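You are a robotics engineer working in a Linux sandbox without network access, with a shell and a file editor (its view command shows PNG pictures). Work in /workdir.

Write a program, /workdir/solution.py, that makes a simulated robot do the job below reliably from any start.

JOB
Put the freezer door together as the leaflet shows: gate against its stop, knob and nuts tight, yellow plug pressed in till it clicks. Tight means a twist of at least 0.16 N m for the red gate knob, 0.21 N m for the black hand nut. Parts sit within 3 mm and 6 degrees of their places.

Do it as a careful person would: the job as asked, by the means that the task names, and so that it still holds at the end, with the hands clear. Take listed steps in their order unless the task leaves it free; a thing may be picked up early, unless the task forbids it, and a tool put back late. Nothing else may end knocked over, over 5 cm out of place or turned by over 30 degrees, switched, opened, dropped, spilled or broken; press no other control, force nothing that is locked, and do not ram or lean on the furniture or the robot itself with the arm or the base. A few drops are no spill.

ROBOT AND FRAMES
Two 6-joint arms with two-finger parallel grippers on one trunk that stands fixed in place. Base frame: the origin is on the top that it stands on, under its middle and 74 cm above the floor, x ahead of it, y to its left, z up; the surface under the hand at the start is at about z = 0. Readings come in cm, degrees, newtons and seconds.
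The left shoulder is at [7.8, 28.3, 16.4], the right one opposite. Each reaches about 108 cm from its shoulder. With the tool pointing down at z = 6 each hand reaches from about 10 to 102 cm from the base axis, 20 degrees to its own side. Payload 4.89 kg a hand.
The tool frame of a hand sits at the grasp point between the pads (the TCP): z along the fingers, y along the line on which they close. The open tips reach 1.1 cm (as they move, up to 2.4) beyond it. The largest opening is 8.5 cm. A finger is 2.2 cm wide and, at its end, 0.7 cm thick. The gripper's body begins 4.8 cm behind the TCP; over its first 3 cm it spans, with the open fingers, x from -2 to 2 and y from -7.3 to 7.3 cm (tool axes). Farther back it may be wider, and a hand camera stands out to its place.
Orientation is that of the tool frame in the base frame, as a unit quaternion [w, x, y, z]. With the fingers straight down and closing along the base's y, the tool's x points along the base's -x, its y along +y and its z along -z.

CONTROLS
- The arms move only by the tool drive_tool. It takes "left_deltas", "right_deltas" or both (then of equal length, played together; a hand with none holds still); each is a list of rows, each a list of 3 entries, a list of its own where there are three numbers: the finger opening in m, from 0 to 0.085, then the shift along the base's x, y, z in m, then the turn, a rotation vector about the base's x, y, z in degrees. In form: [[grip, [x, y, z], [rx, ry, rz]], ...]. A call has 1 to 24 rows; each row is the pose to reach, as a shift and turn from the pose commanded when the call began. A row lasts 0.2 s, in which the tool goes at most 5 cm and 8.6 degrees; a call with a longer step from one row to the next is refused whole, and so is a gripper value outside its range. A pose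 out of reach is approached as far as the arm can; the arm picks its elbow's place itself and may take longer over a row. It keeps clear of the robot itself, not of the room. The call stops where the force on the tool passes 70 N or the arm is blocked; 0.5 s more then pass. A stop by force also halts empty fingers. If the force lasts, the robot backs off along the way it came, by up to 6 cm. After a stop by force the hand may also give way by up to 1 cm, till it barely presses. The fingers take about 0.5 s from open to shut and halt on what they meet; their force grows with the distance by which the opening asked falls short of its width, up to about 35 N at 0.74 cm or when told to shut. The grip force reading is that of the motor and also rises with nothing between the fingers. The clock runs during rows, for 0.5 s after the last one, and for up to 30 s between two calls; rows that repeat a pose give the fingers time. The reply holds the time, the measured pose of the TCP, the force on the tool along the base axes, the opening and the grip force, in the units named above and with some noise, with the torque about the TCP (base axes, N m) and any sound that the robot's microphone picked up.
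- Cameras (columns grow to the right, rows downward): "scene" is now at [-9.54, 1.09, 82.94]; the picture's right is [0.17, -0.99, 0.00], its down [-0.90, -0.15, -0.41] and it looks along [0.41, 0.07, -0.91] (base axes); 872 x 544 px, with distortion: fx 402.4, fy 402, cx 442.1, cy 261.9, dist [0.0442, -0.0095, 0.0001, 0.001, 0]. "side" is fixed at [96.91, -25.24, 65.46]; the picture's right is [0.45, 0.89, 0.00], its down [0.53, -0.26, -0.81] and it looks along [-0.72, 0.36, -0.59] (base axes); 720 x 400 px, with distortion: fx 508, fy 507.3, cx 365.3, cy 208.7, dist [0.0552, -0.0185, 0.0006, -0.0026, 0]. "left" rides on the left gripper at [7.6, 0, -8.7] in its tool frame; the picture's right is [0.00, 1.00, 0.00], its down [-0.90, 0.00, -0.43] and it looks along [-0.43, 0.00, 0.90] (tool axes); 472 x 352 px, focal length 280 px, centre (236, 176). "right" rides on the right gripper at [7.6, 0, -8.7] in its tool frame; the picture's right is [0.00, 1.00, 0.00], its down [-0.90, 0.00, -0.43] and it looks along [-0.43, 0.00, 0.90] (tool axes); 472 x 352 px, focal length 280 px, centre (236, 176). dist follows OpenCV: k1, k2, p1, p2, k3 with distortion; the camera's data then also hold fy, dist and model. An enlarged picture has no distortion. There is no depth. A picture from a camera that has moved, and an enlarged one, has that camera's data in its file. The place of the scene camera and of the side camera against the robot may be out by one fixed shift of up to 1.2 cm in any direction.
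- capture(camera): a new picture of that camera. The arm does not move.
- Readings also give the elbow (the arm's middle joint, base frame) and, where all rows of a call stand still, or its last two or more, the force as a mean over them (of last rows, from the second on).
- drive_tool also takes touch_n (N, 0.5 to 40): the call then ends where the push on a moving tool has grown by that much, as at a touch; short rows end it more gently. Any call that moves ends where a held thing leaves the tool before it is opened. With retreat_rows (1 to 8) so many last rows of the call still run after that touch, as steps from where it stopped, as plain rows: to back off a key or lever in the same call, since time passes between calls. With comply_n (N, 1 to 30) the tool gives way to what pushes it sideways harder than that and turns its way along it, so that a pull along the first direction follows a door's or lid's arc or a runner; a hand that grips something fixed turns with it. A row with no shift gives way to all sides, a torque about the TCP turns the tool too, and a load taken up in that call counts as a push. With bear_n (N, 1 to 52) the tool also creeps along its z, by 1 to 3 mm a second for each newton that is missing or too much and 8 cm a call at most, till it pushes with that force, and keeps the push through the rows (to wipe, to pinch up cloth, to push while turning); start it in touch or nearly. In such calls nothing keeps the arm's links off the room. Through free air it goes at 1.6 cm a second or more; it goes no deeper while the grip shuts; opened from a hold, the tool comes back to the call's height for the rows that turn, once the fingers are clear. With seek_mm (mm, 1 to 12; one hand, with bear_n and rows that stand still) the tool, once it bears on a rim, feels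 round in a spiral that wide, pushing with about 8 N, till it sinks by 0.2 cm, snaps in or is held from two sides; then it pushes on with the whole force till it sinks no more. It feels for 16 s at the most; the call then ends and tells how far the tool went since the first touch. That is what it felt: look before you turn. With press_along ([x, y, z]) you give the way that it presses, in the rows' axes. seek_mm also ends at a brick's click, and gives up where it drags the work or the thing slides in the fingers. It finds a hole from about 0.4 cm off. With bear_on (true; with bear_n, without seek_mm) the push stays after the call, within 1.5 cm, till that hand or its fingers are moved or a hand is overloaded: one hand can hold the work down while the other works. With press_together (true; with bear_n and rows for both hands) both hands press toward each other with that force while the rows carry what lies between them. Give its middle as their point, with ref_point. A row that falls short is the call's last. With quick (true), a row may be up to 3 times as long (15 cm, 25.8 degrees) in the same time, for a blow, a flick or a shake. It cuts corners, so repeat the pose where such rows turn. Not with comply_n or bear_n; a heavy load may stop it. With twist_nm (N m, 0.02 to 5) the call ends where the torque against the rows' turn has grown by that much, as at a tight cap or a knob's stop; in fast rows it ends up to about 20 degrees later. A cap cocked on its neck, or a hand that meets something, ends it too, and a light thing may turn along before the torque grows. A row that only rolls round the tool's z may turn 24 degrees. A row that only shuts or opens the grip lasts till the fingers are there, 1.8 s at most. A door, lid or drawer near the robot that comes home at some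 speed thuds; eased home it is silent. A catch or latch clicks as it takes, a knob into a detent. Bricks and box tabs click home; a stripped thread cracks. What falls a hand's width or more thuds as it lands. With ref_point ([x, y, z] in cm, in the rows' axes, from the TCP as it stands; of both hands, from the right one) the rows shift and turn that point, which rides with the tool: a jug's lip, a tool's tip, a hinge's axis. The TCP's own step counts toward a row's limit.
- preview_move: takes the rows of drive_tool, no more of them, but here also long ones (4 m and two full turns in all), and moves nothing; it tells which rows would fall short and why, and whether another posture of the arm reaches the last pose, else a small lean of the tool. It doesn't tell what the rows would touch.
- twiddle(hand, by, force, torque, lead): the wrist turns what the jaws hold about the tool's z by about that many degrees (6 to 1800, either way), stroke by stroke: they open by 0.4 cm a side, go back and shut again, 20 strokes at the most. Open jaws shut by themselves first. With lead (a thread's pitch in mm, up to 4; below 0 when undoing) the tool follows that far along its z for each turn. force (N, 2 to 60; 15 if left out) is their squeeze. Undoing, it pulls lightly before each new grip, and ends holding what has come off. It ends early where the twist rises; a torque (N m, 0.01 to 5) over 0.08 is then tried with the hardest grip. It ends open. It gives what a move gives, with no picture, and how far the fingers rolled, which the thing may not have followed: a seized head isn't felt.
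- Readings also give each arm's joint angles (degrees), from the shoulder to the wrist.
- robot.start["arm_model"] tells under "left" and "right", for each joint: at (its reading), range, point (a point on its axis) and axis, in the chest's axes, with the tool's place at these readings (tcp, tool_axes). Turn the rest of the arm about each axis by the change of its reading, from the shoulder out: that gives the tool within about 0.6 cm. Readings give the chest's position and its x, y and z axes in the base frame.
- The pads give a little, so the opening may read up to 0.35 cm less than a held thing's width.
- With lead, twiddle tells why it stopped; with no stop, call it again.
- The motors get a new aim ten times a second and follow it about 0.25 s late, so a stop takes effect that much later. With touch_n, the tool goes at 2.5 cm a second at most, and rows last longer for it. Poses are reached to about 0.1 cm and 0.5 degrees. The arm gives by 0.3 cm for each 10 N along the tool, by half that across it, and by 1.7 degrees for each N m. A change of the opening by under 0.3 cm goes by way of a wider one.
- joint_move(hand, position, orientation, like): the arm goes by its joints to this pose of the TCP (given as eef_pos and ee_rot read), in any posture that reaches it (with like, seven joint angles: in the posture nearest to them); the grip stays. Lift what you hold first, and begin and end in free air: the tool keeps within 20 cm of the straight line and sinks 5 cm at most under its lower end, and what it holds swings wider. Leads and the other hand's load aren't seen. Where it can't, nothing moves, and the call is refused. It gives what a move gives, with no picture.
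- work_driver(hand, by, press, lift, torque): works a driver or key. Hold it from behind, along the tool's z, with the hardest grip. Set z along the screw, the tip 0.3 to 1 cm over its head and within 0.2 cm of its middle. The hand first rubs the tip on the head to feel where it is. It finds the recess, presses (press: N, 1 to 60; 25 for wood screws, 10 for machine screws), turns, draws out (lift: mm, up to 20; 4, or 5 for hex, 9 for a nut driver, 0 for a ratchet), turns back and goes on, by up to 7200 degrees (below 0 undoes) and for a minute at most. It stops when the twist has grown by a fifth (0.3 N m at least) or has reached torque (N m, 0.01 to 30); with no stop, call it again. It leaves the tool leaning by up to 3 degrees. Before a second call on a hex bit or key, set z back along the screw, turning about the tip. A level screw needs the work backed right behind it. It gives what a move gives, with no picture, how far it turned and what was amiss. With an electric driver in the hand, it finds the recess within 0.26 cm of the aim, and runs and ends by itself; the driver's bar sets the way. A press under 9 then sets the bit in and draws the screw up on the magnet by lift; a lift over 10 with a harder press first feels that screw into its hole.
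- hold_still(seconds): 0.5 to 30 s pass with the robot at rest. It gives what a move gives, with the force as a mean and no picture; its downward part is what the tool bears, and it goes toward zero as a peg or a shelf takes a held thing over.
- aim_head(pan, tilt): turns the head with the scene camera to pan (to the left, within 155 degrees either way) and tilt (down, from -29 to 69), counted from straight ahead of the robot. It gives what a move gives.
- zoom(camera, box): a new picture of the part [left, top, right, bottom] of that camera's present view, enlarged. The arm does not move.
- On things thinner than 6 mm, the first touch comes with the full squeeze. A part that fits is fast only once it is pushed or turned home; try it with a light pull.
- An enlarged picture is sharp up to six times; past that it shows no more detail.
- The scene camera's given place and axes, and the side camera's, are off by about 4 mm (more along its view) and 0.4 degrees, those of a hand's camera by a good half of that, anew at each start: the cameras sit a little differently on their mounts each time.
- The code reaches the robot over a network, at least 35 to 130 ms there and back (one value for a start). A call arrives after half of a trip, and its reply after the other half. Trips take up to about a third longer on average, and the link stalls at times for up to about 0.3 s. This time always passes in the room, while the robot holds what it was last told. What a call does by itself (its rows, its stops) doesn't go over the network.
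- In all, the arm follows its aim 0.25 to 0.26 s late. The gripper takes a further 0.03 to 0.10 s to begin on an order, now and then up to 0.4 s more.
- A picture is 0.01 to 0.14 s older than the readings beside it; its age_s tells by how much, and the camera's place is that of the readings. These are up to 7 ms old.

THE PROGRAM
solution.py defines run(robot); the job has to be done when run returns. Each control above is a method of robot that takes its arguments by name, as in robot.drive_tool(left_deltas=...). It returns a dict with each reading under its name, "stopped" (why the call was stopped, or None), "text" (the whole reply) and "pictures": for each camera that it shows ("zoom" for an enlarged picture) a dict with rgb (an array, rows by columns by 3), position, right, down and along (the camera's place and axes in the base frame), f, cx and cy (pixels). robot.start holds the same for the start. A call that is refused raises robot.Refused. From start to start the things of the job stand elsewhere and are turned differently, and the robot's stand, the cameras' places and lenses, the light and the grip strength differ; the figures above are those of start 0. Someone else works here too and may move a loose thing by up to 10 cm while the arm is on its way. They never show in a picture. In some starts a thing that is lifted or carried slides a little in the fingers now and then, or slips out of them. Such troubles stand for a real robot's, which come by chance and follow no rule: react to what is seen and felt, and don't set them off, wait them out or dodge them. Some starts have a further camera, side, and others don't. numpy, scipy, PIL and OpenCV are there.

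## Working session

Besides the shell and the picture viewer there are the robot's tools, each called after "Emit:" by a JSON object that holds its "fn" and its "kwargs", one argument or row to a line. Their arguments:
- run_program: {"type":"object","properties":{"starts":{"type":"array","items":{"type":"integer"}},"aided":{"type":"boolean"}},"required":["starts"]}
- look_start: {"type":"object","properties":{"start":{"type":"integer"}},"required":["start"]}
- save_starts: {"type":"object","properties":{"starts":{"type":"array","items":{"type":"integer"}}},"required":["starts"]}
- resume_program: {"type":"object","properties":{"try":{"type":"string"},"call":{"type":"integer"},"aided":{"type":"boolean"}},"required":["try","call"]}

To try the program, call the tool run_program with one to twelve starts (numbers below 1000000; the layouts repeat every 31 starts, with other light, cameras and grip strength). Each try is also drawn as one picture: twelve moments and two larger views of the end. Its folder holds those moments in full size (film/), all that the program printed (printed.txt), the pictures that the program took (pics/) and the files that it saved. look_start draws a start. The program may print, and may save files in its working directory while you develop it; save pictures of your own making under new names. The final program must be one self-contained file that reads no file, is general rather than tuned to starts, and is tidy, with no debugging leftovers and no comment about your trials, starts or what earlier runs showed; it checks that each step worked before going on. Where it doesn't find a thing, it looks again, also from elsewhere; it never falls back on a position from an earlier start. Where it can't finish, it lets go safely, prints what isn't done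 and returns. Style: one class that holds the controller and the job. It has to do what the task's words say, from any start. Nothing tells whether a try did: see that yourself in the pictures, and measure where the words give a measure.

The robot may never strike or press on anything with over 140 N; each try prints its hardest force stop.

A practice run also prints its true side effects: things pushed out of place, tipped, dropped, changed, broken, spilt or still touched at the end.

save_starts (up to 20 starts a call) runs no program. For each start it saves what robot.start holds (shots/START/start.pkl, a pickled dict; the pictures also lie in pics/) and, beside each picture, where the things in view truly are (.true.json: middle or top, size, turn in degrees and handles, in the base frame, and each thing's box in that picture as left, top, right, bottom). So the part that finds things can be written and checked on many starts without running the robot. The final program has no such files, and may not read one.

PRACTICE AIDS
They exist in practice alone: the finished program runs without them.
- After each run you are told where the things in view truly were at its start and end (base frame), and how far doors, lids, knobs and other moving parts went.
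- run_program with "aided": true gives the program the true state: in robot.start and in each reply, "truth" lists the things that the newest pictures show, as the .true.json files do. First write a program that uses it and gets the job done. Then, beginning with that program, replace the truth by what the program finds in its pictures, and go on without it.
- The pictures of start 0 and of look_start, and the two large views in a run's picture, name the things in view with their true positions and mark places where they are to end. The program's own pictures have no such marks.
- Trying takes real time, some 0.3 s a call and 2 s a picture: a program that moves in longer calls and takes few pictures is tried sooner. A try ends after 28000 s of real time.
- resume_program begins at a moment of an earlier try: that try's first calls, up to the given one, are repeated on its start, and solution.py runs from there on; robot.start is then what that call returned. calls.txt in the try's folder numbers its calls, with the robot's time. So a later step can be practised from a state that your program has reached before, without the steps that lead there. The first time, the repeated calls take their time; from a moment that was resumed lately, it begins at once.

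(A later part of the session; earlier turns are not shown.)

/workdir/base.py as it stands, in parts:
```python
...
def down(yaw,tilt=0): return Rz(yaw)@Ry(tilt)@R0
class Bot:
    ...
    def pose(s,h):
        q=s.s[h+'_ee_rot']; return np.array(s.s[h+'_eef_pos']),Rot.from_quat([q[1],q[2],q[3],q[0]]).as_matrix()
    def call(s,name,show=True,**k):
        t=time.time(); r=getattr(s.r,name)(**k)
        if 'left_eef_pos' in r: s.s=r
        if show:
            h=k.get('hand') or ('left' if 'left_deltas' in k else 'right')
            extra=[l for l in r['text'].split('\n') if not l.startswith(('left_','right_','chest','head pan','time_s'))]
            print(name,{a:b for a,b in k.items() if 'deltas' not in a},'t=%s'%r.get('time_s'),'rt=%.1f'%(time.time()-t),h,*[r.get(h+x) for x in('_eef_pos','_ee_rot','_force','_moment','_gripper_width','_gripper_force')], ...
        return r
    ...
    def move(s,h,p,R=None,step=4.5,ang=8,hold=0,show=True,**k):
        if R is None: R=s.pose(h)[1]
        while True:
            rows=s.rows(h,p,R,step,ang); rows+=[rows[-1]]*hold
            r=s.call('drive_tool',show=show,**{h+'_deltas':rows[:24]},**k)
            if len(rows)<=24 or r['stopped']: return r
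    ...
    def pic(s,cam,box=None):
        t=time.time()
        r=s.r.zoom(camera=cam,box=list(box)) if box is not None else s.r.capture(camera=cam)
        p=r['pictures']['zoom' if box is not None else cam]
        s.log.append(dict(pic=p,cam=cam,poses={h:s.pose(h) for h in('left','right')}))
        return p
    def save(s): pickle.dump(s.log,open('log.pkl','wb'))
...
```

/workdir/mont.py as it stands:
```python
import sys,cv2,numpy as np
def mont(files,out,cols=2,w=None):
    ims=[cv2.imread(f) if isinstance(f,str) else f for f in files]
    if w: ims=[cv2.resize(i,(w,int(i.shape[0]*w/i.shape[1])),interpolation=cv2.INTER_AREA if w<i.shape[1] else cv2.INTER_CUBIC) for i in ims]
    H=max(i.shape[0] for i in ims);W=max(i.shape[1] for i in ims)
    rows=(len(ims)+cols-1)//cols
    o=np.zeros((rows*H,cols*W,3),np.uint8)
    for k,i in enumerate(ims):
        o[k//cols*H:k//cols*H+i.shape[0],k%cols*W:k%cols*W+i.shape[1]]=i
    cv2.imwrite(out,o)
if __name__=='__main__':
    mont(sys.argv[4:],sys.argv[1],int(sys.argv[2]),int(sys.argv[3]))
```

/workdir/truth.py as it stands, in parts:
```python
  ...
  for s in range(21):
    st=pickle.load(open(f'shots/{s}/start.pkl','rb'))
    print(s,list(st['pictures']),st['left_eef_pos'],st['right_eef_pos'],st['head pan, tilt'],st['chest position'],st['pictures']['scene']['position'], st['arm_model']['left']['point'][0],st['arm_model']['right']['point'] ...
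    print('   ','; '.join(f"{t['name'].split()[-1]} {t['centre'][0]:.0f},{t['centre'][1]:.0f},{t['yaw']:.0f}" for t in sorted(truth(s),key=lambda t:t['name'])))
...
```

View /tmp/a.png

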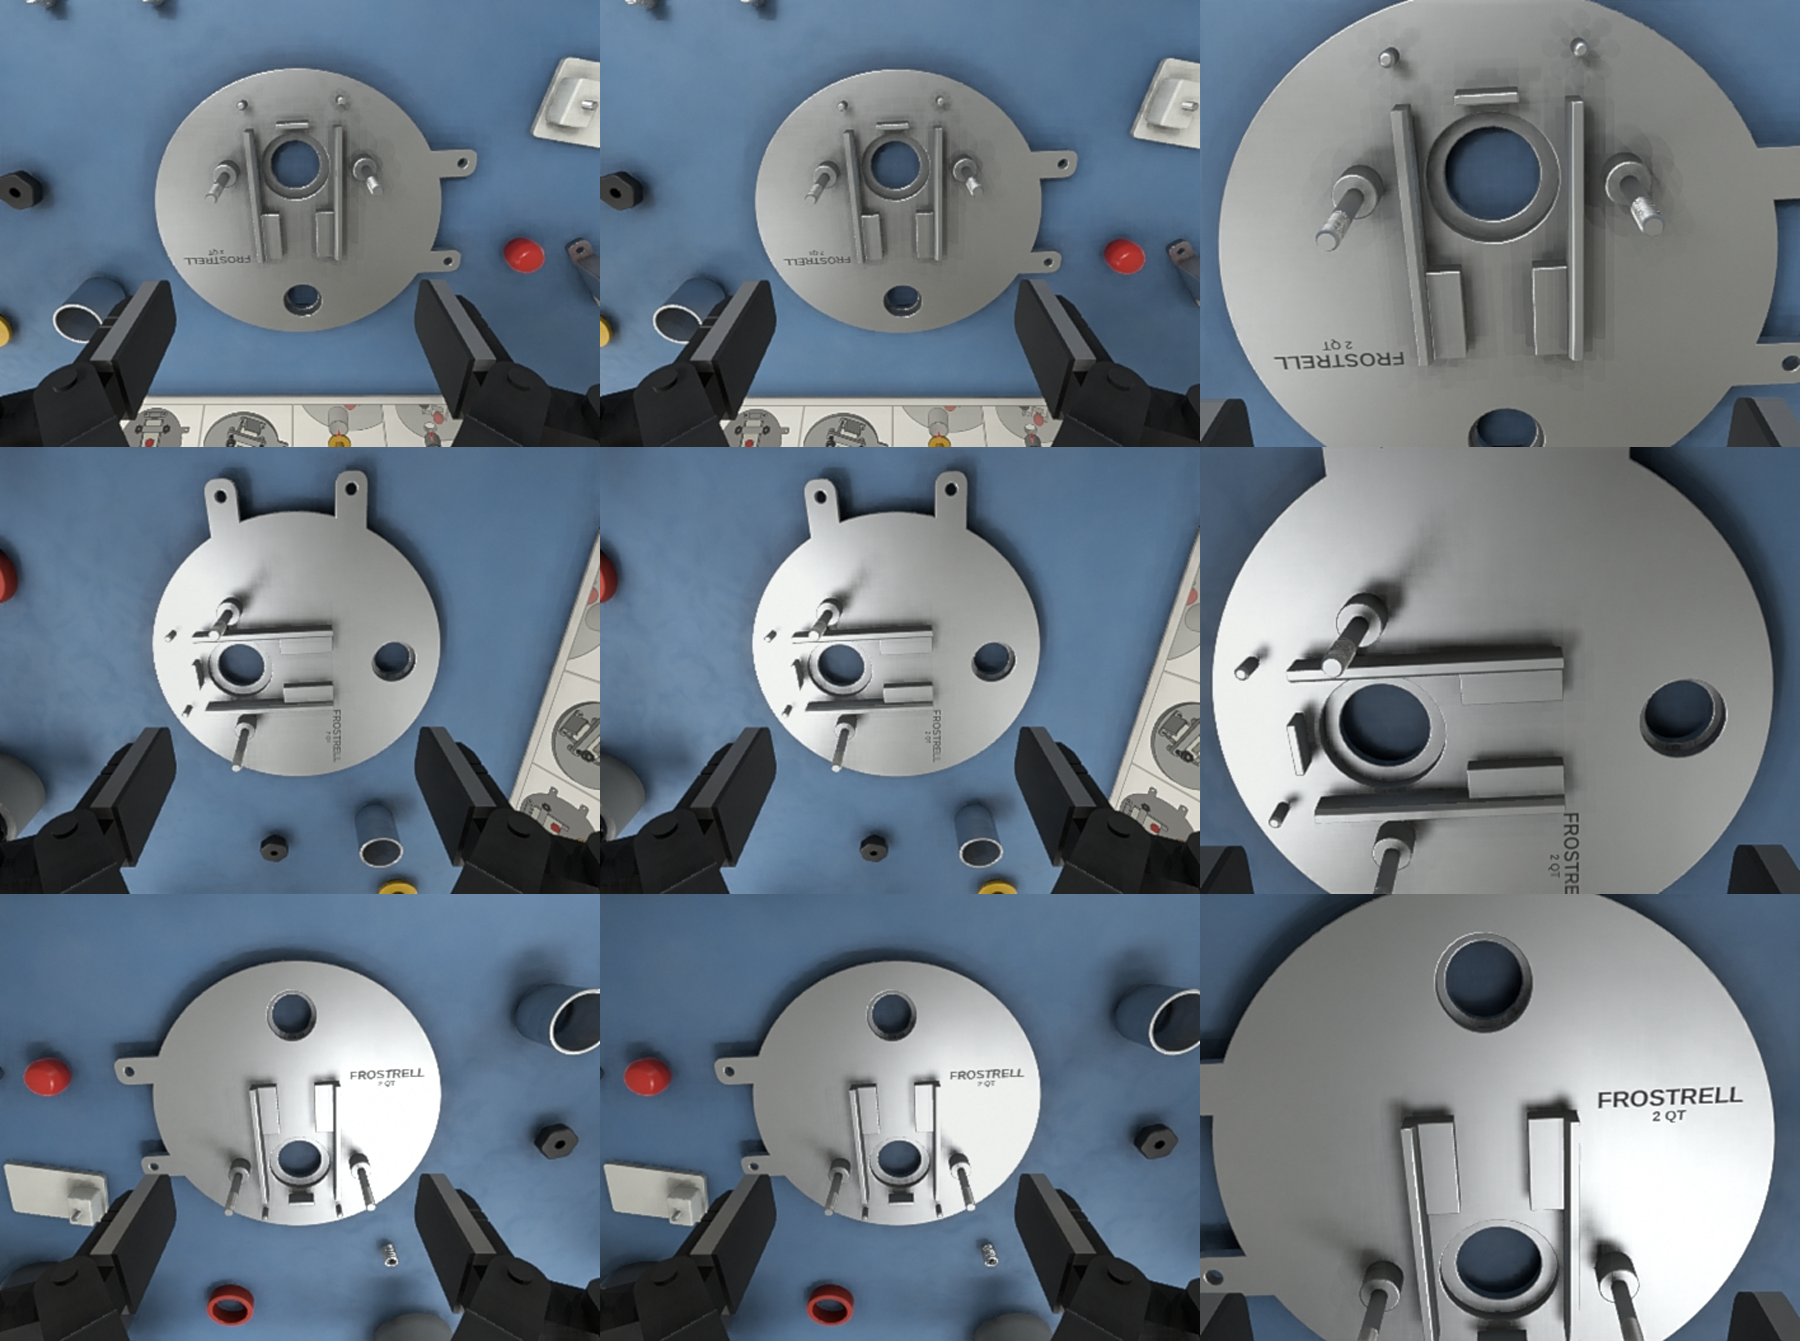

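```bash
cd /workdir; cat > vis.py <<'E'
import numpy as np, cv2, json, pickle
from scipy.spatial.transform import Rotation as Rot
def load(png):
    p=json.load(open(png[:-4]+'.json')); p={k:(np.array(v) if isinstance(v,list) else v) for k,v in p.items()}
    p['rgb']=cv2.imread(png)[:,:,::-1].copy(); return p
def proj(p,X):
    X=np.atleast_2d(X)-p['position']; A=np.array([p['right'],p['down'],p['along']]); c=X@A.T
    x,y=c[:,0]/c[:,2],c[:,1]/c[:,2]
    if p.get('dist') is not None:
        k1,k2,p1,p2,k3=p['dist']; r=x*x+y*y; s=1+k1*r+k2*r*r+k3*r**3
        x,y=x*s+2*p1*x*y+p2*(r+2*x*x),y*s+p1*(r+2*y*y)+2*p2*x*y
    return np.c_[p['cx']+p['f']*x,p['cy']+p.get('fy',p['f'])*y]
def ortho(p,c,half,z=0,res=0.1,yaw=0):
    # right = +x of frame, up = +y of frame
    if np.isscalar(half): half=(half,half)
    u=np.arange(-half[0],half[0],res); v=np.arange(-half[1],half[1],res)[::-1]; U,V=np.meshgrid(u,v)
    ca,sa=np.cos(np.radians(yaw)),np.sin(np.radians(yaw))
    X=np.c_[c[0]+ca*U.ravel()-sa*V.ravel(),c[1]+sa*U.ravel()+ca*V.ravel(),np.full(U.size,z)]
    q=proj(p,X).astype(np.float32).reshape(*U.shape,2)
    return cv2.remap(p['rgb'],q[...,0],q[...,1],cv2.INTER_LINEAR)
def qm(q): return Rot.from_quat([q[1],q[2],q[3],q[0]]).as_matrix()
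E
python3 - <<'E'
from vis import *
from mont import mont
np.set_printoptions(precision=2,suppress=True)
ims=[]
for s in range(21):
    st=pickle.load(open(f'shots/{s}/start.pkl','rb'))
    o=[]
    for h in('left','right'):
        p=st['pictures'][h]; R=qm(st[h+'_ee_rot']); A=np.array([p['right'],p['down'],p['along']]).T
        M=R.T@A; a=np.radians(25.5); N=np.array([[0,1,0],[-np.cos(a),0,-np.sin(a)],[-np.sin(a),0,np.cos(a)]]).T
        o+=[R.T@(p['position']-np.array(st[h+'_eef_pos'])),Rot.from_matrix(N.T@M).as_rotvec(degrees=True),p['f'],p['rgb'].shape[:2]]
    if s<8: print(s,*o,st['pictures']['scene']['f'],st['pictures']['scene']['rgb'].shape, st['left_ee_rot'],st['right_ee_rot'])
    im=ortho(st['pictures']['scene'],(25,0),(110,70),res=0.5,yaw=-90)[:,:,::-1].copy()
    for y in range(-100,101,20):
        cv2.line(im,(220-2*y,0),(220-2*y,280),(0,255,255) if y else (0,0,255),1)
    for x in range(-40,91,20): cv2.line(im,(0,140-2*(x-25)),(440,140-2*(x-25)),(0,255,255) if x else (0,0,255),1)
    cv2.putText(im,str(s),(5,20),0,.7,(0,0,255),2)
    ims.append(im)
mont(ims[:20],'/tmp/a.png',4)
E
```

```text
0 [ 7.46 -0.05 -8.65] [-0.07 -0.07  0.03] 280.0 (352, 472) [ 7.65 -0.04 -8.73] [-0.05 -0.04  0.06] 280.0 (352, 472) 402.4 (544, 872, 3) [0.0, 0.0, 1.0, 0.0] [0.0, 0.0, 1.0, 0.0]
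1 [ 7.62 -0.06 -8.67] [-0.06 -0.01  0.02] 280.0 (352, 472) [ 7.55  0.06 -8.72] [-0.07  0.02  0.02] 280.0 (352, 472) 412.3 (544, 872, 3) [0.0, 0.0, 1.0, 0.0] [0.0, 0.0, 1.0, 0.0]
2 [ 7.58  0.08 -8.64] [0.01 0.03 0.02] 280.0 (352, 472) [ 7.52 -0.01 -8.7 ] [0.   0.04 0.07] 280.0 (352, 472) 375.3 (544, 872, 3) [0.0, 0.0, 1.0, 0.0] [0.0, 0.0, 1.0, 0.0]
3 [ 7.5  -0.1  -8.62] [ 0.06 -0.08 -0.09] 280.0 (352, 472) [ 7.6   0.   -8.73] [ 0.13 -0.06 -0.06] 280.0 (352, 472) 368.1 (544, 872, 3) [0.0, 0.0, 1.0, 0.0] [0.001, 0.0, 1.0, 0.0]
4 [ 7.48  0.02 -8.65] [-0.01 -0.02  0.03] 280.0 (352, 472) [ 7.61 -0.03 -8.71] [ 0.01 -0.02  0.03] 280.0 (352, 472) 435.9 (544, 872, 3) [0.0, 0.0, 1.0, 0.0] [0.0, 0.0, 1.0, 0.0]
5 [ 7.5  -0.06 -8.65] [-0.    0.06 -0.06] 280.0 (352, 472) [ 7.65 -0.   -8.72] [-0.02  0.07  0.05] 280.0 (352, 472) 409.4 (544, 872, 3) [0.0, 0.0, 1.0, 0.0] [0.0, -0.001, 1.0, -0.001]
6 [ 7.59 -0.1  -8.64] [ 0.02 -0.04 -0.01] 280.0 (352, 472) [ 7.67  0.09 -8.72] [ 0.02 -0.04  0.01] 280.0 (352, 472) 408.5 (544, 872, 3) [0.0, 0.0, 1.0, 0.0] [0.0, 0.0, 1.0, 0.0]
7 [ 7.45  0.06 -8.66] [ 0.03 -0.   -0.07] 280.0 (352, 472) [ 7.6  -0.09 -8.74] [ 0.04  0.   -0.05] 280.0 (352, 472) 404.8 (544, 872, 3) [0.0, 0.0, 1.0, 0.0] [0.0, 0.0, 1.0, 0.0]
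```

View /tmp/a.png

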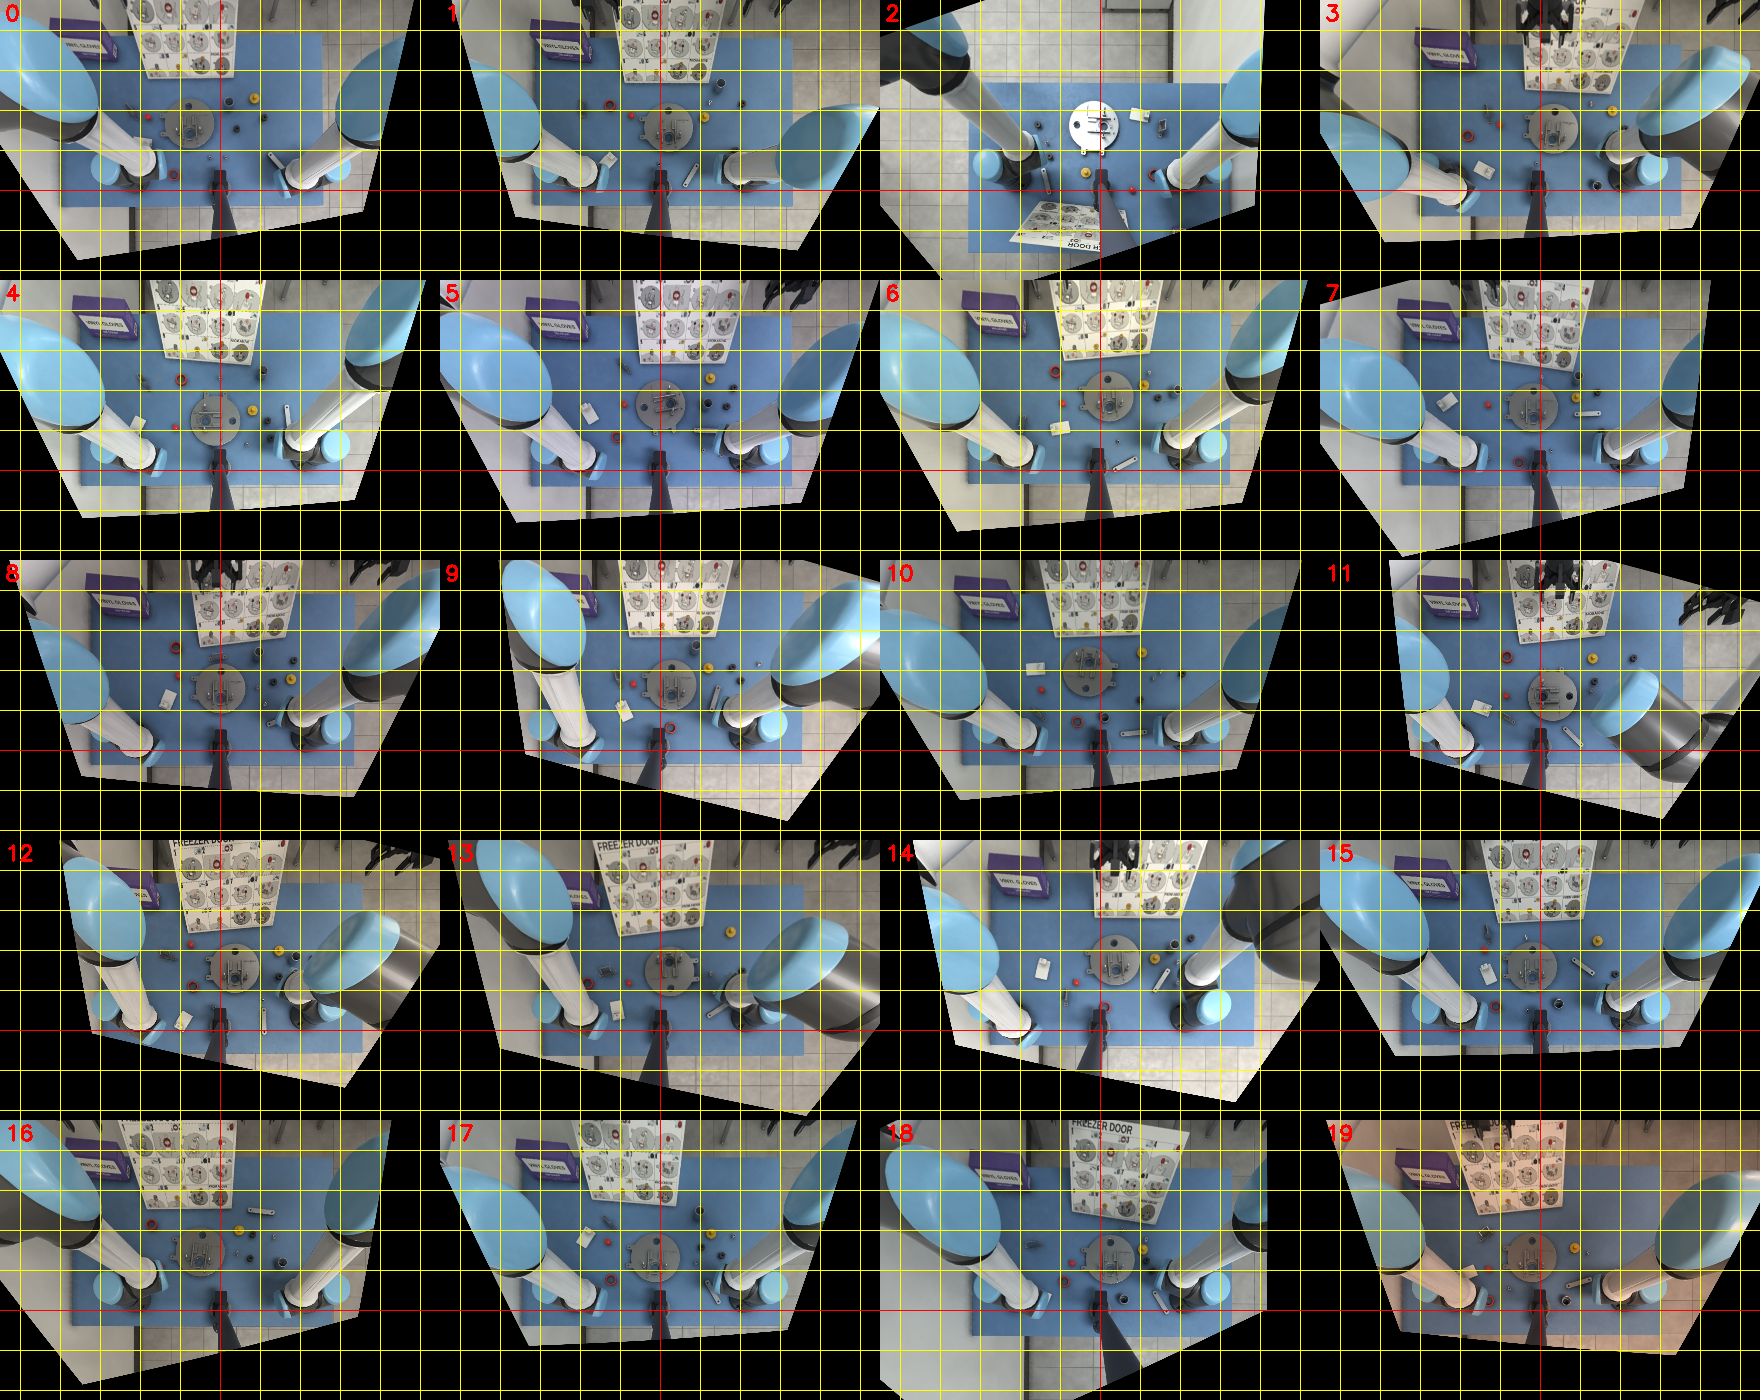

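```bash
cd /workdir; cat >> base.py <<'E'
CAM=np.array([7.6,0,-8.7]); AX=np.array([-.4305,0,.9026])
def proj(p,X):
    c=(np.atleast_2d(X)-p['position'])@np.array([p['right'],p['down'],p['along']]).T
    return np.c_[p['cx']+p['f']*c[:,0]/c[:,2],p['cy']+p['f']*c[:,1]/c[:,2]]
def look(b,h,X,yaw,tilt,dist,halves,tag):
    R=down(yaw,tilt); X=np.array(X,float); p=X-R@AX*dist-R@CAM
    r=b.move(h,p,R,hold=3,show=False)
    if np.linalg.norm(b.pose(h)[0]-p)>.5: print('short',tag,yaw,tilt,r['stopped'])
    b.call('hold_still',show=False,seconds=.5)
    for half in halves:
        w=min(236,half/dist*280); b.pic(h,[236-w,176-w*352/472,236+w,176+w*352/472]); b.log[-1]['tag']=tag
E
cat > exp.py <<'E'
def run(robot):
    b=Bot(robot)
    b.move('right',[50,-45,35],down(0),show=False)
    c=np.array([32.2,14.6,1.5])
    b.move('left',[35,20,30],down(0),show=False)
    def plate(h,yaws):
        for yaw in yaws:
            look(b,h,c,yaw,0,24,[30,10],'plate')
        for yaw in yaws[::-1][1:4]:
            look(b,h,c+[-3,0,1],yaw,15,27,[16],'plate')
    plate('left',[45,0,-45,-90,-135,-180])
    look(b,'left',c+[-4,0,2],-90,-25,30,[10,6],'plate')
    look(b,'left',c+[-4,0,2],-30,-25,30,[10],'plate')
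    b.move('left',[35,25,25],down(0),show=False)
    for name,X,half in (('knob',[35.5,34.7,1.5],3),('chute',[38.2,42.6,2.5],6.5)):
        for yaw,tilt in((-50,10),(20,-10),(60,-28),(130,10)):
            look(b,'left',X,yaw,tilt,26,[half],name)
    b.move('left',[45,25,25],down(90),show=False)
    for yaw,tilt in((130,0),(170,0),(170,-25),(110,-25)):
        look(b,'left',[23,38.2,1.5],yaw,tilt,28,[7],'gate')
    for yaw,tilt in((170,-15),(140,-15)):
        look(b,'left',[7.3,22.4,.8],yaw,tilt,30,[4],'seal')
    b.move('left',[45,25,30],down(90),show=False)
    b.move('left',[45,45,35],down(0),show=False)
    b.move('right',[35,-10,30],down(0),show=False)
    plate('right',[-45,0,45,90,135,180])
    b.move('right',[35,-10,25],down(90),show=False)
    for name,X,half in (('neck',[40.5,-4.5,2.4],4.5),('plug',[44.4,-17.2,1.4],3.6),('nut',[29.4,-8.4,.9],2.8),('spring',[15.5,-2.8,1],2.8)):
        for yaw,tilt in((120,15),(150,-5),(170,-30),(80,-30)):
            look(b,'right',X,yaw,tilt,26,[half],name)
    b.move('right',[35,-10,25],down(90),show=False)
    b.move('right',[35,-10,25],down(0),show=False)
    b.move('right',[35,-10,25],down(-110),show=False)
    for yaw,tilt in((-110,-5),(-140,-25),(-90,-15)):
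        look(b,'right',[12.8,-28.2,.6],yaw,tilt,30,[9],'bar')
    b.save()
E
cat base.py exp.py > solution.py
```

```text
(no output)
```

Emit:
{"fn": "run_program", "kwargs": {
  "starts": [0]
}}

```text
start 0: the program ran to its end; ended at 224 s after 184 calls; force stops 0; side effects: none; picture: runs/005_start0/film.png
truly, at the start (base frame, cm): round steel door plate middle [32.1, 15.8, 4.0], turned -87.0 degrees; red port seal middle [7.3, 22.4, 0.8], turned -99.0 degrees; white slide gate middle [23.0, 38.2, 1.8], turned 171.0 degrees; pressure bar middle [12.8, -28.2, 0.6], turned -139.0 degrees; gate spring middle [15.5, -2.8, 1.0], turned -152.0 degrees; gate spring middle [15.4, 4.8, 1.0], turned 130.0 degrees; steel chute middle [38.2, 42.6, 2.5], turned 39.0 degrees; steel filler neck middle [40.5, -4.5, 2.4], turned 56.0 degrees; black hand nut middle [29.4, -8.4, 0.9], turned -106.0 degrees; black hand nut middle [34.8, -21.7, 0.9], turned 70.0 degrees; red gate knob middle [35.5, 34.7, 1.5], turned -7.0 degrees; yellow filler plug middle [44.4, -17.2, 1.4], turned -42.0 degrees; door leaflet middle [64.5, 14.0, 13.3], turned -90.0 degrees; glove carton middle [68.0, 61.0, 6.0], turned -95.0 degrees
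truly, at the end (base frame, cm): round steel door plate middle [32.1, 15.8, 4.0], turned -87.0 degrees; red port seal middle [7.3, 22.4, 0.8], turned -99.0 degrees; white slide gate middle [23.0, 38.2, 1.8], turned 171.0 degrees; pressure bar middle [12.8, -28.2, 0.6], turned -139.0 degrees; gate spring middle [15.5, -2.8, 1.0], turned -152.0 degrees; gate spring middle [15.4, 4.8, 1.0], turned 130.0 degrees; steel chute middle [38.2, 42.6, 2.5], turned 39.0 degrees; steel filler neck middle [40.5, -4.5, 2.4], turned 56.0 degrees; black hand nut middle [29.4, -8.4, 0.9], turned -106.0 degrees; black hand nut middle [34.8, -21.7, 0.9], turned 70.0 degrees; red gate knob middle [35.5, 34.7, 1.5], turned -7.0 degrees; yellow filler plug middle [44.4, -17.2, 1.4], turned -42.0 degrees; glove carton middle [68.0, 61.0, 6.0], turned -95.0 degrees
short plate -30 -25 None
short seal 170 -15 None
short seal 140 -15 None
short spring 80 -30 None
```

```bash
cd /workdir; python3 - <<'E'
from vis import *
from mont import mont
L=pickle.load(open('runs/005_start0/log.pkl','rb'))
ims=[]
for i,l in enumerate(L):
    im=l['pic']['rgb'][:,:,::-1].copy(); cv2.putText(im,str(i),(5,20),0,.7,(0,255,255),2); ims.append(im)
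mont([im for im,l in zip(ims,L) if l['tag']!='plate'],'/tmp/a.png',5,380)
mont([im for im,l in zip(ims,L) if l['tag']=='plate'][:20],'/tmp/b.png',5,380)
E
```

```text
(no output)
```

View /tmp/a.png

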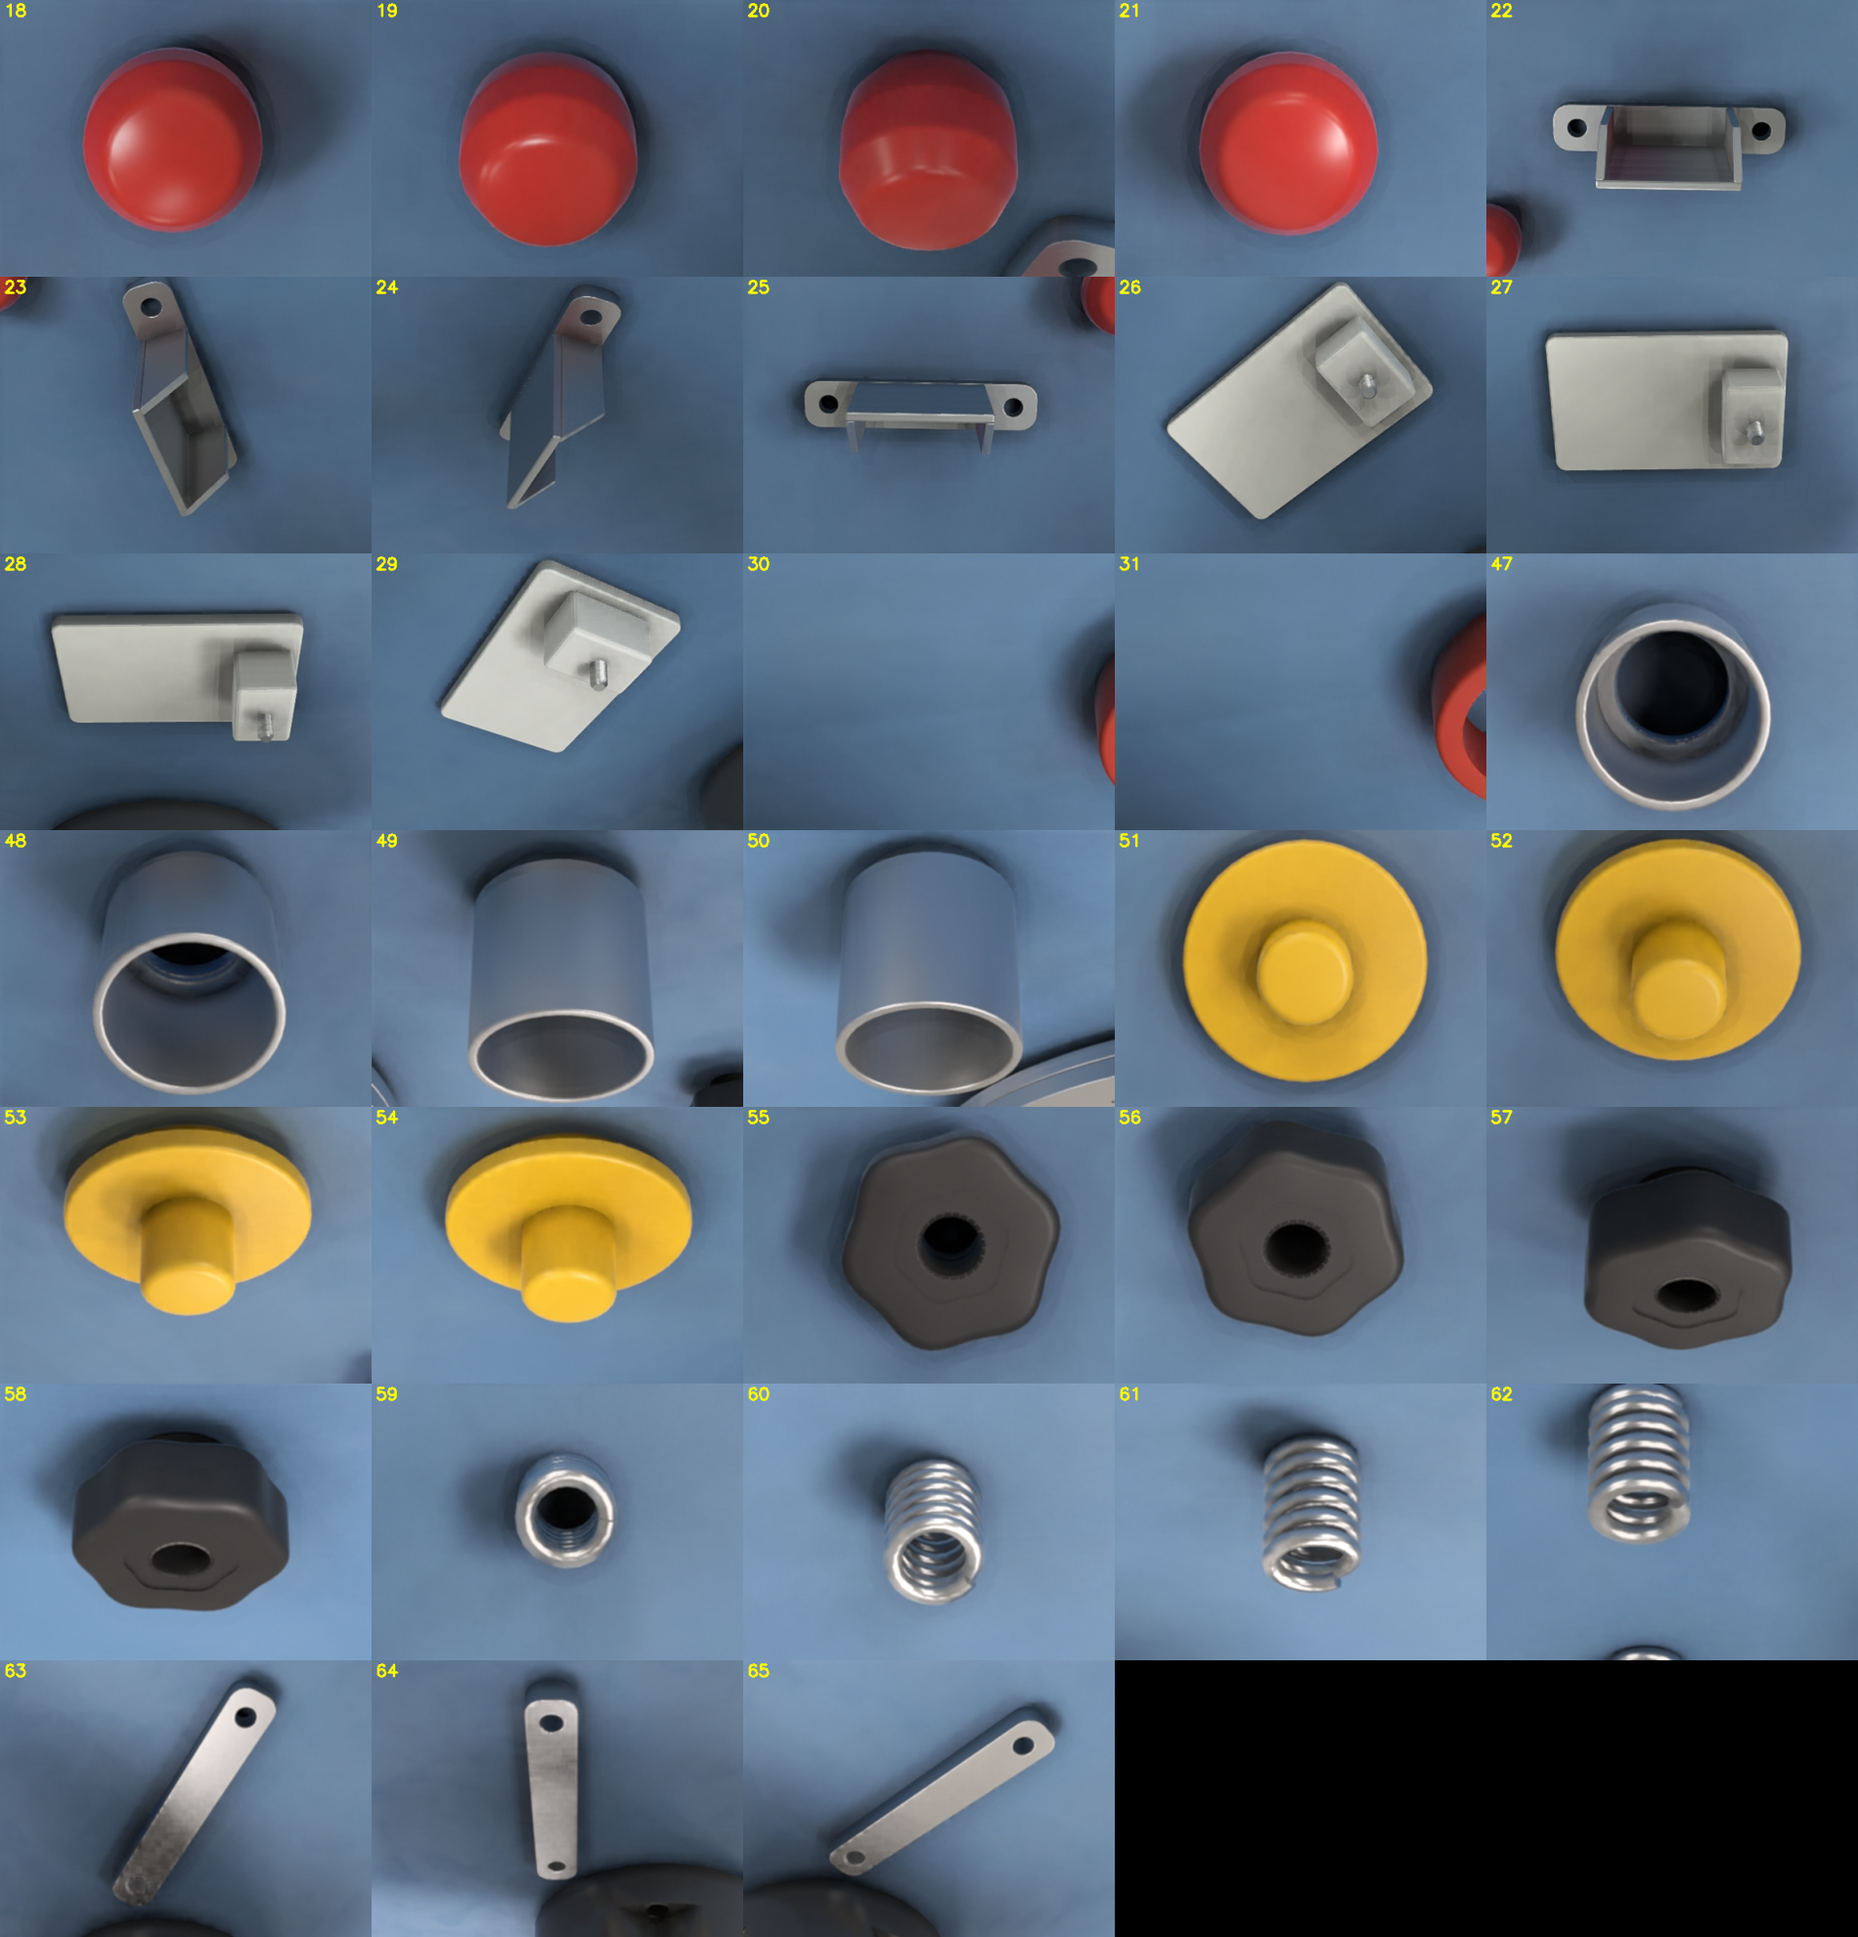

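View /tmp/b.png

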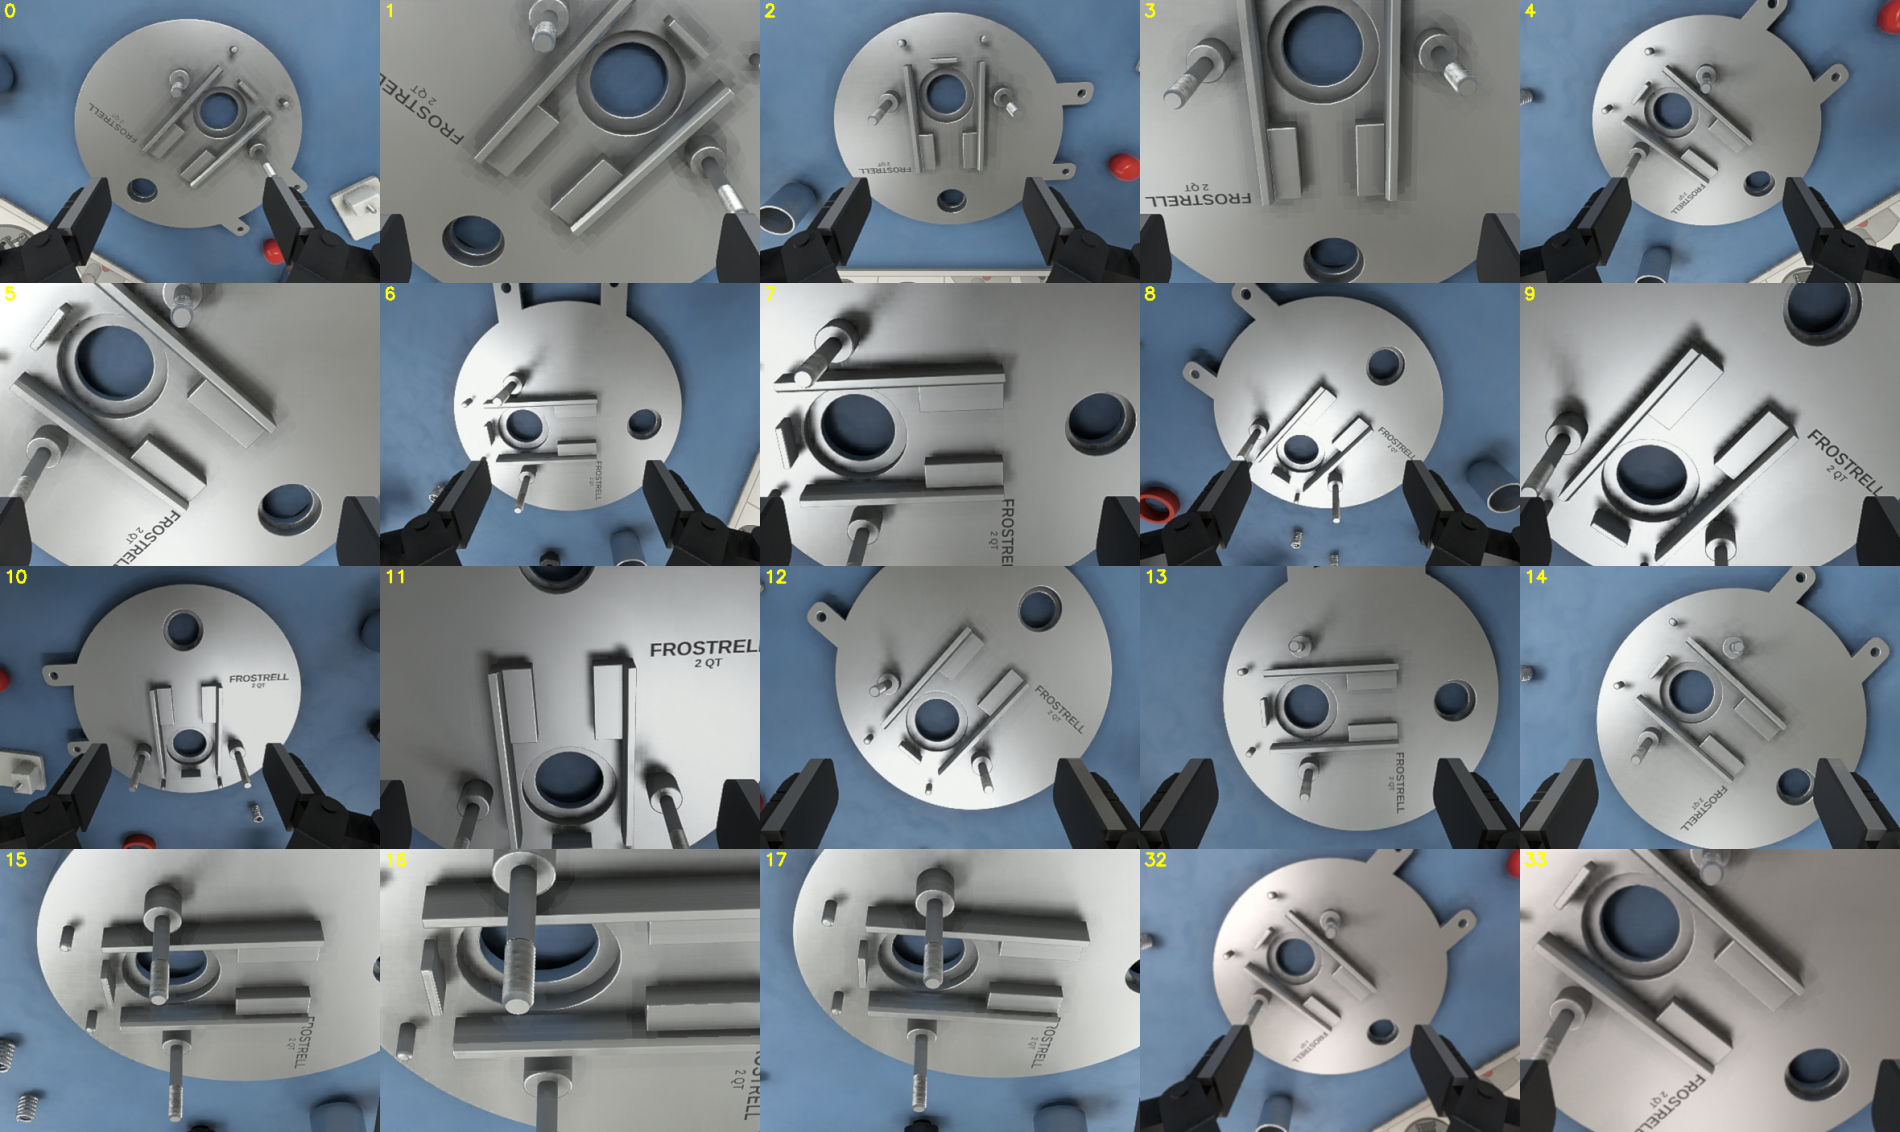

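```bash
cd /workdir; cat > fit.py <<'E'
import numpy as np, cv2, pickle
from scipy.spatial.transform import Rotation as Rot
from scipy.optimize import least_squares
from scipy.ndimage import gaussian_filter1d
def Rz(a): return Rot.from_euler('z',a,degrees=True).as_matrix()
def cam(p,cal=np.zeros(6)):
    A=np.array([p['right'],p['down'],p['along']]); 
    return p['position']+A.T@cal[:3], Rot.from_rotvec(cal[3:6],degrees=True).as_matrix()@A
def proj(p,X,cal=np.zeros(6)):
    P,A=cam(p,cal); c=(np.atleast_2d(X)-P)@A.T
    return np.c_[p['cx']-.5+p['f']*c[:,0]/c[:,2],p['cy']-.5+p['f']*c[:,1]/c[:,2]]
def ray(p,uv,cal=np.zeros(6)):
    P,A=cam(p,cal); d=np.array([(uv[0]+.5-p['cx'])/p['f'],(uv[1]+.5-p['cy'])/p['f'],1])@A; return P,d/np.linalg.norm(d)
def circ(x,y,z,r,n=40,a0=0,a1=360):
    a=np.radians(a0+(a1-a0)*(np.arange(n)+.5)/n); return np.c_[x+r*np.cos(a),y+r*np.sin(a),np.full(n,z),-np.sin(a),np.cos(a),0*a]
def seg(a,b,n=10):
    a=np.array(a,float);b=np.array(b,float);t=(np.arange(n)+.5)/n; d=(b-a)/np.linalg.norm(b-a)
    return np.c_[a+t[:,None]*(b-a),np.tile(d,(n,1))]
def place(M,pose):
    R=Rz(pose[2]); return np.c_[M[:,:3]@R.T+[pose[0],pose[1],0],M[:,3:]@R.T]
def edges(p,W,cal,rng,chroma=False):
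    q=proj(p,W[:,:3],cal); t=proj(p,W[:,:3]+.01*W[:,3:],cal)-q; t/=np.linalg.norm(t,axis=1)[:,None]; n=np.c_[t[:,1],-t[:,0]]
    s=np.arange(-rng-2,rng+2.1,.5); 
    G=q[:,None,None]+s[None,:,None,None]*n[:,None,None]+np.array([-2,-1,0,1,2])[None,None,:,None]*t[:,None,None]
    G=G.astype(np.float32); im=p['rgb'].astype(np.float32)
    v=cv2.remap(im,G[...,0].reshape(len(q),-1),G[...,1].reshape(len(q),-1),cv2.INTER_LINEAR).reshape(len(q),len(s),5,3).mean(2)
    g=gaussian_filter1d(v,1.5,axis=1,order=1,mode='nearest')*2
    m=np.linalg.norm(g,axis=2)
    if chroma: m=np.abs(g[...,0]-g[...,2])+.5*m
    m2=m*np.exp(-.5*(s/rng)**2); k=np.clip(m2.argmax(1),1,len(s)-2); i=np.arange(len(q))
    a,b,c=m[i,k-1],m[i,k],m[i,k+1]; off=s[k]+.5*np.clip((a-c)/(2*(a-2*b+c)-1e-9),-1,1)
    H,Wd=im.shape[:2]; ok=(b>4)&(q[:,0]>4)&(q[:,0]<Wd-5)&(q[:,1]>4)&(q[:,1]<H-5)&(np.abs(off)<rng)
    return q+off[:,None]*n,n,ok
def draw(p,W,cal=np.zeros(6),sc=2,col=(0,255,255),im=None):
    if im is None: im=cv2.resize(p['rgb'][:,:,::-1],None,fx=sc,fy=sc,interpolation=cv2.INTER_CUBIC)
    for u in proj(p,W[:,:3],cal):
        u=(u+.5)*sc-.5
        if np.abs(u).max()<5000: cv2.circle(im,(int(u[0]*16),int(u[1]*16)),14,col,-1,cv2.LINE_AA,4)
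    return im
def ortho(p,pose,half,z,res,cal=np.zeros(6),c=(0,0),grid=1):
    u=np.arange(-half[0],half[0],res)+c[0]; v=(np.arange(-half[1],half[1],res)+c[1])[::-1]; U,V=np.meshgrid(u,v)
    X=np.c_[U.ravel(),V.ravel(),np.full(U.size,z)]@Rz(pose[2]).T+[pose[0],pose[1],0]
    q=proj(p,X,cal).astype(np.float32).reshape(*U.shape,2)
    im=cv2.remap(p['rgb'],q[...,0],q[...,1],cv2.INTER_CUBIC)[:,:,::-1].copy()
    if grid:
        for x in np.arange(np.ceil(u[0]/grid)*grid,u[-1],grid):
            for y in np.arange(np.ceil(v[-1]/grid)*grid,v[0],grid):
                cv2.circle(im,(int(round((x-u[0])/res)),int(round((v[0]-y)/res))),1,(0,0,255) if abs(x)%5<.01 or abs(y)%5<.01 else (0,255,255),-1)
    return im
E
cat > cal1.py <<'E'
from fit import *
np.set_printoptions(precision=3,suppress=True,linewidth=170)
L=[l for l in pickle.load(open('runs/005_start0/log.pkl','rb')) if l['tag']=='plate']
def model(g): return circ(0,0,g[0],g[1],120)
x=np.r_[32.2,14.6,1.5,11.9,np.zeros(12)]
cals=lambda x,l: x[4:10] if l['cam']=='left' else x[10:16]
for rng in (12,6,3,2):
    E=[edges(l['pic'],place(model(x[2:4]),[x[0],x[1],0]),cals(x,l),rng*l['pic']['f']/280,True) for l in L]
    def res(x,sep=False):
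        W=place(model(x[2:4]),[x[0],x[1],0])
        r=[(((proj(l['pic'],W[:,:3],cals(x,l))-e)*n).sum(1))[ok]*280/l['pic']['f'] for l,(e,n,ok) in zip(L,E)]
        return r if sep else np.r_[np.concatenate(r),x[4:]*1]
    x=least_squares(res,x,loss='cauchy',f_scale=rng/6).x; print(x,np.median(np.abs(res(x))))
print(np.array([np.median(np.abs(r)) if len(r) else 0 for r in res(x,True)]))
np.save('cal1.npy',x)
cv2.imwrite('/tmp/a.png',np.hstack([ortho(L[i]['pic'],[x[0],x[1],-87],(15,12.5),x[2],.03,cals(x,L[i])) for i in (2,10)]))
E
python3 cal1.py
```

```text
[32.222 14.554  1.693 12.003  0.3    0.094 -0.506 -0.392  0.305 -0.271  0.006  0.16   0.11  -0.168  0.319 -0.547] 0.5612849707030854
[32.228 14.551  1.703 12.001  0.288  0.03  -0.506 -0.272  0.28  -0.224 -0.044  0.155  0.111 -0.149  0.249 -0.554] 0.5032482919032939
[32.15  14.55   1.766 11.986  0.299 -0.152 -0.564  0.053  0.442 -0.179 -0.03   0.117  0.077 -0.059  0.176 -0.395] 0.28206325376340935
[32.134 14.552  1.777 11.985  0.29  -0.212 -0.582  0.149  0.462 -0.154 -0.03   0.127  0.07  -0.071  0.157 -0.355] 0.20898412610070038
[1.095 1.437 1.365 1.636 0.221 0.564 0.304 0.254 1.081 0.95  1.348 0.382 0.656 0.125 0.859 0.118 0.053 0.115 0.252 0.142 0.155 0.093 0.166 0.075 0.132 0.118 0.106 0.191
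 0.204 0.465 0.113 0.209 0.074]
```

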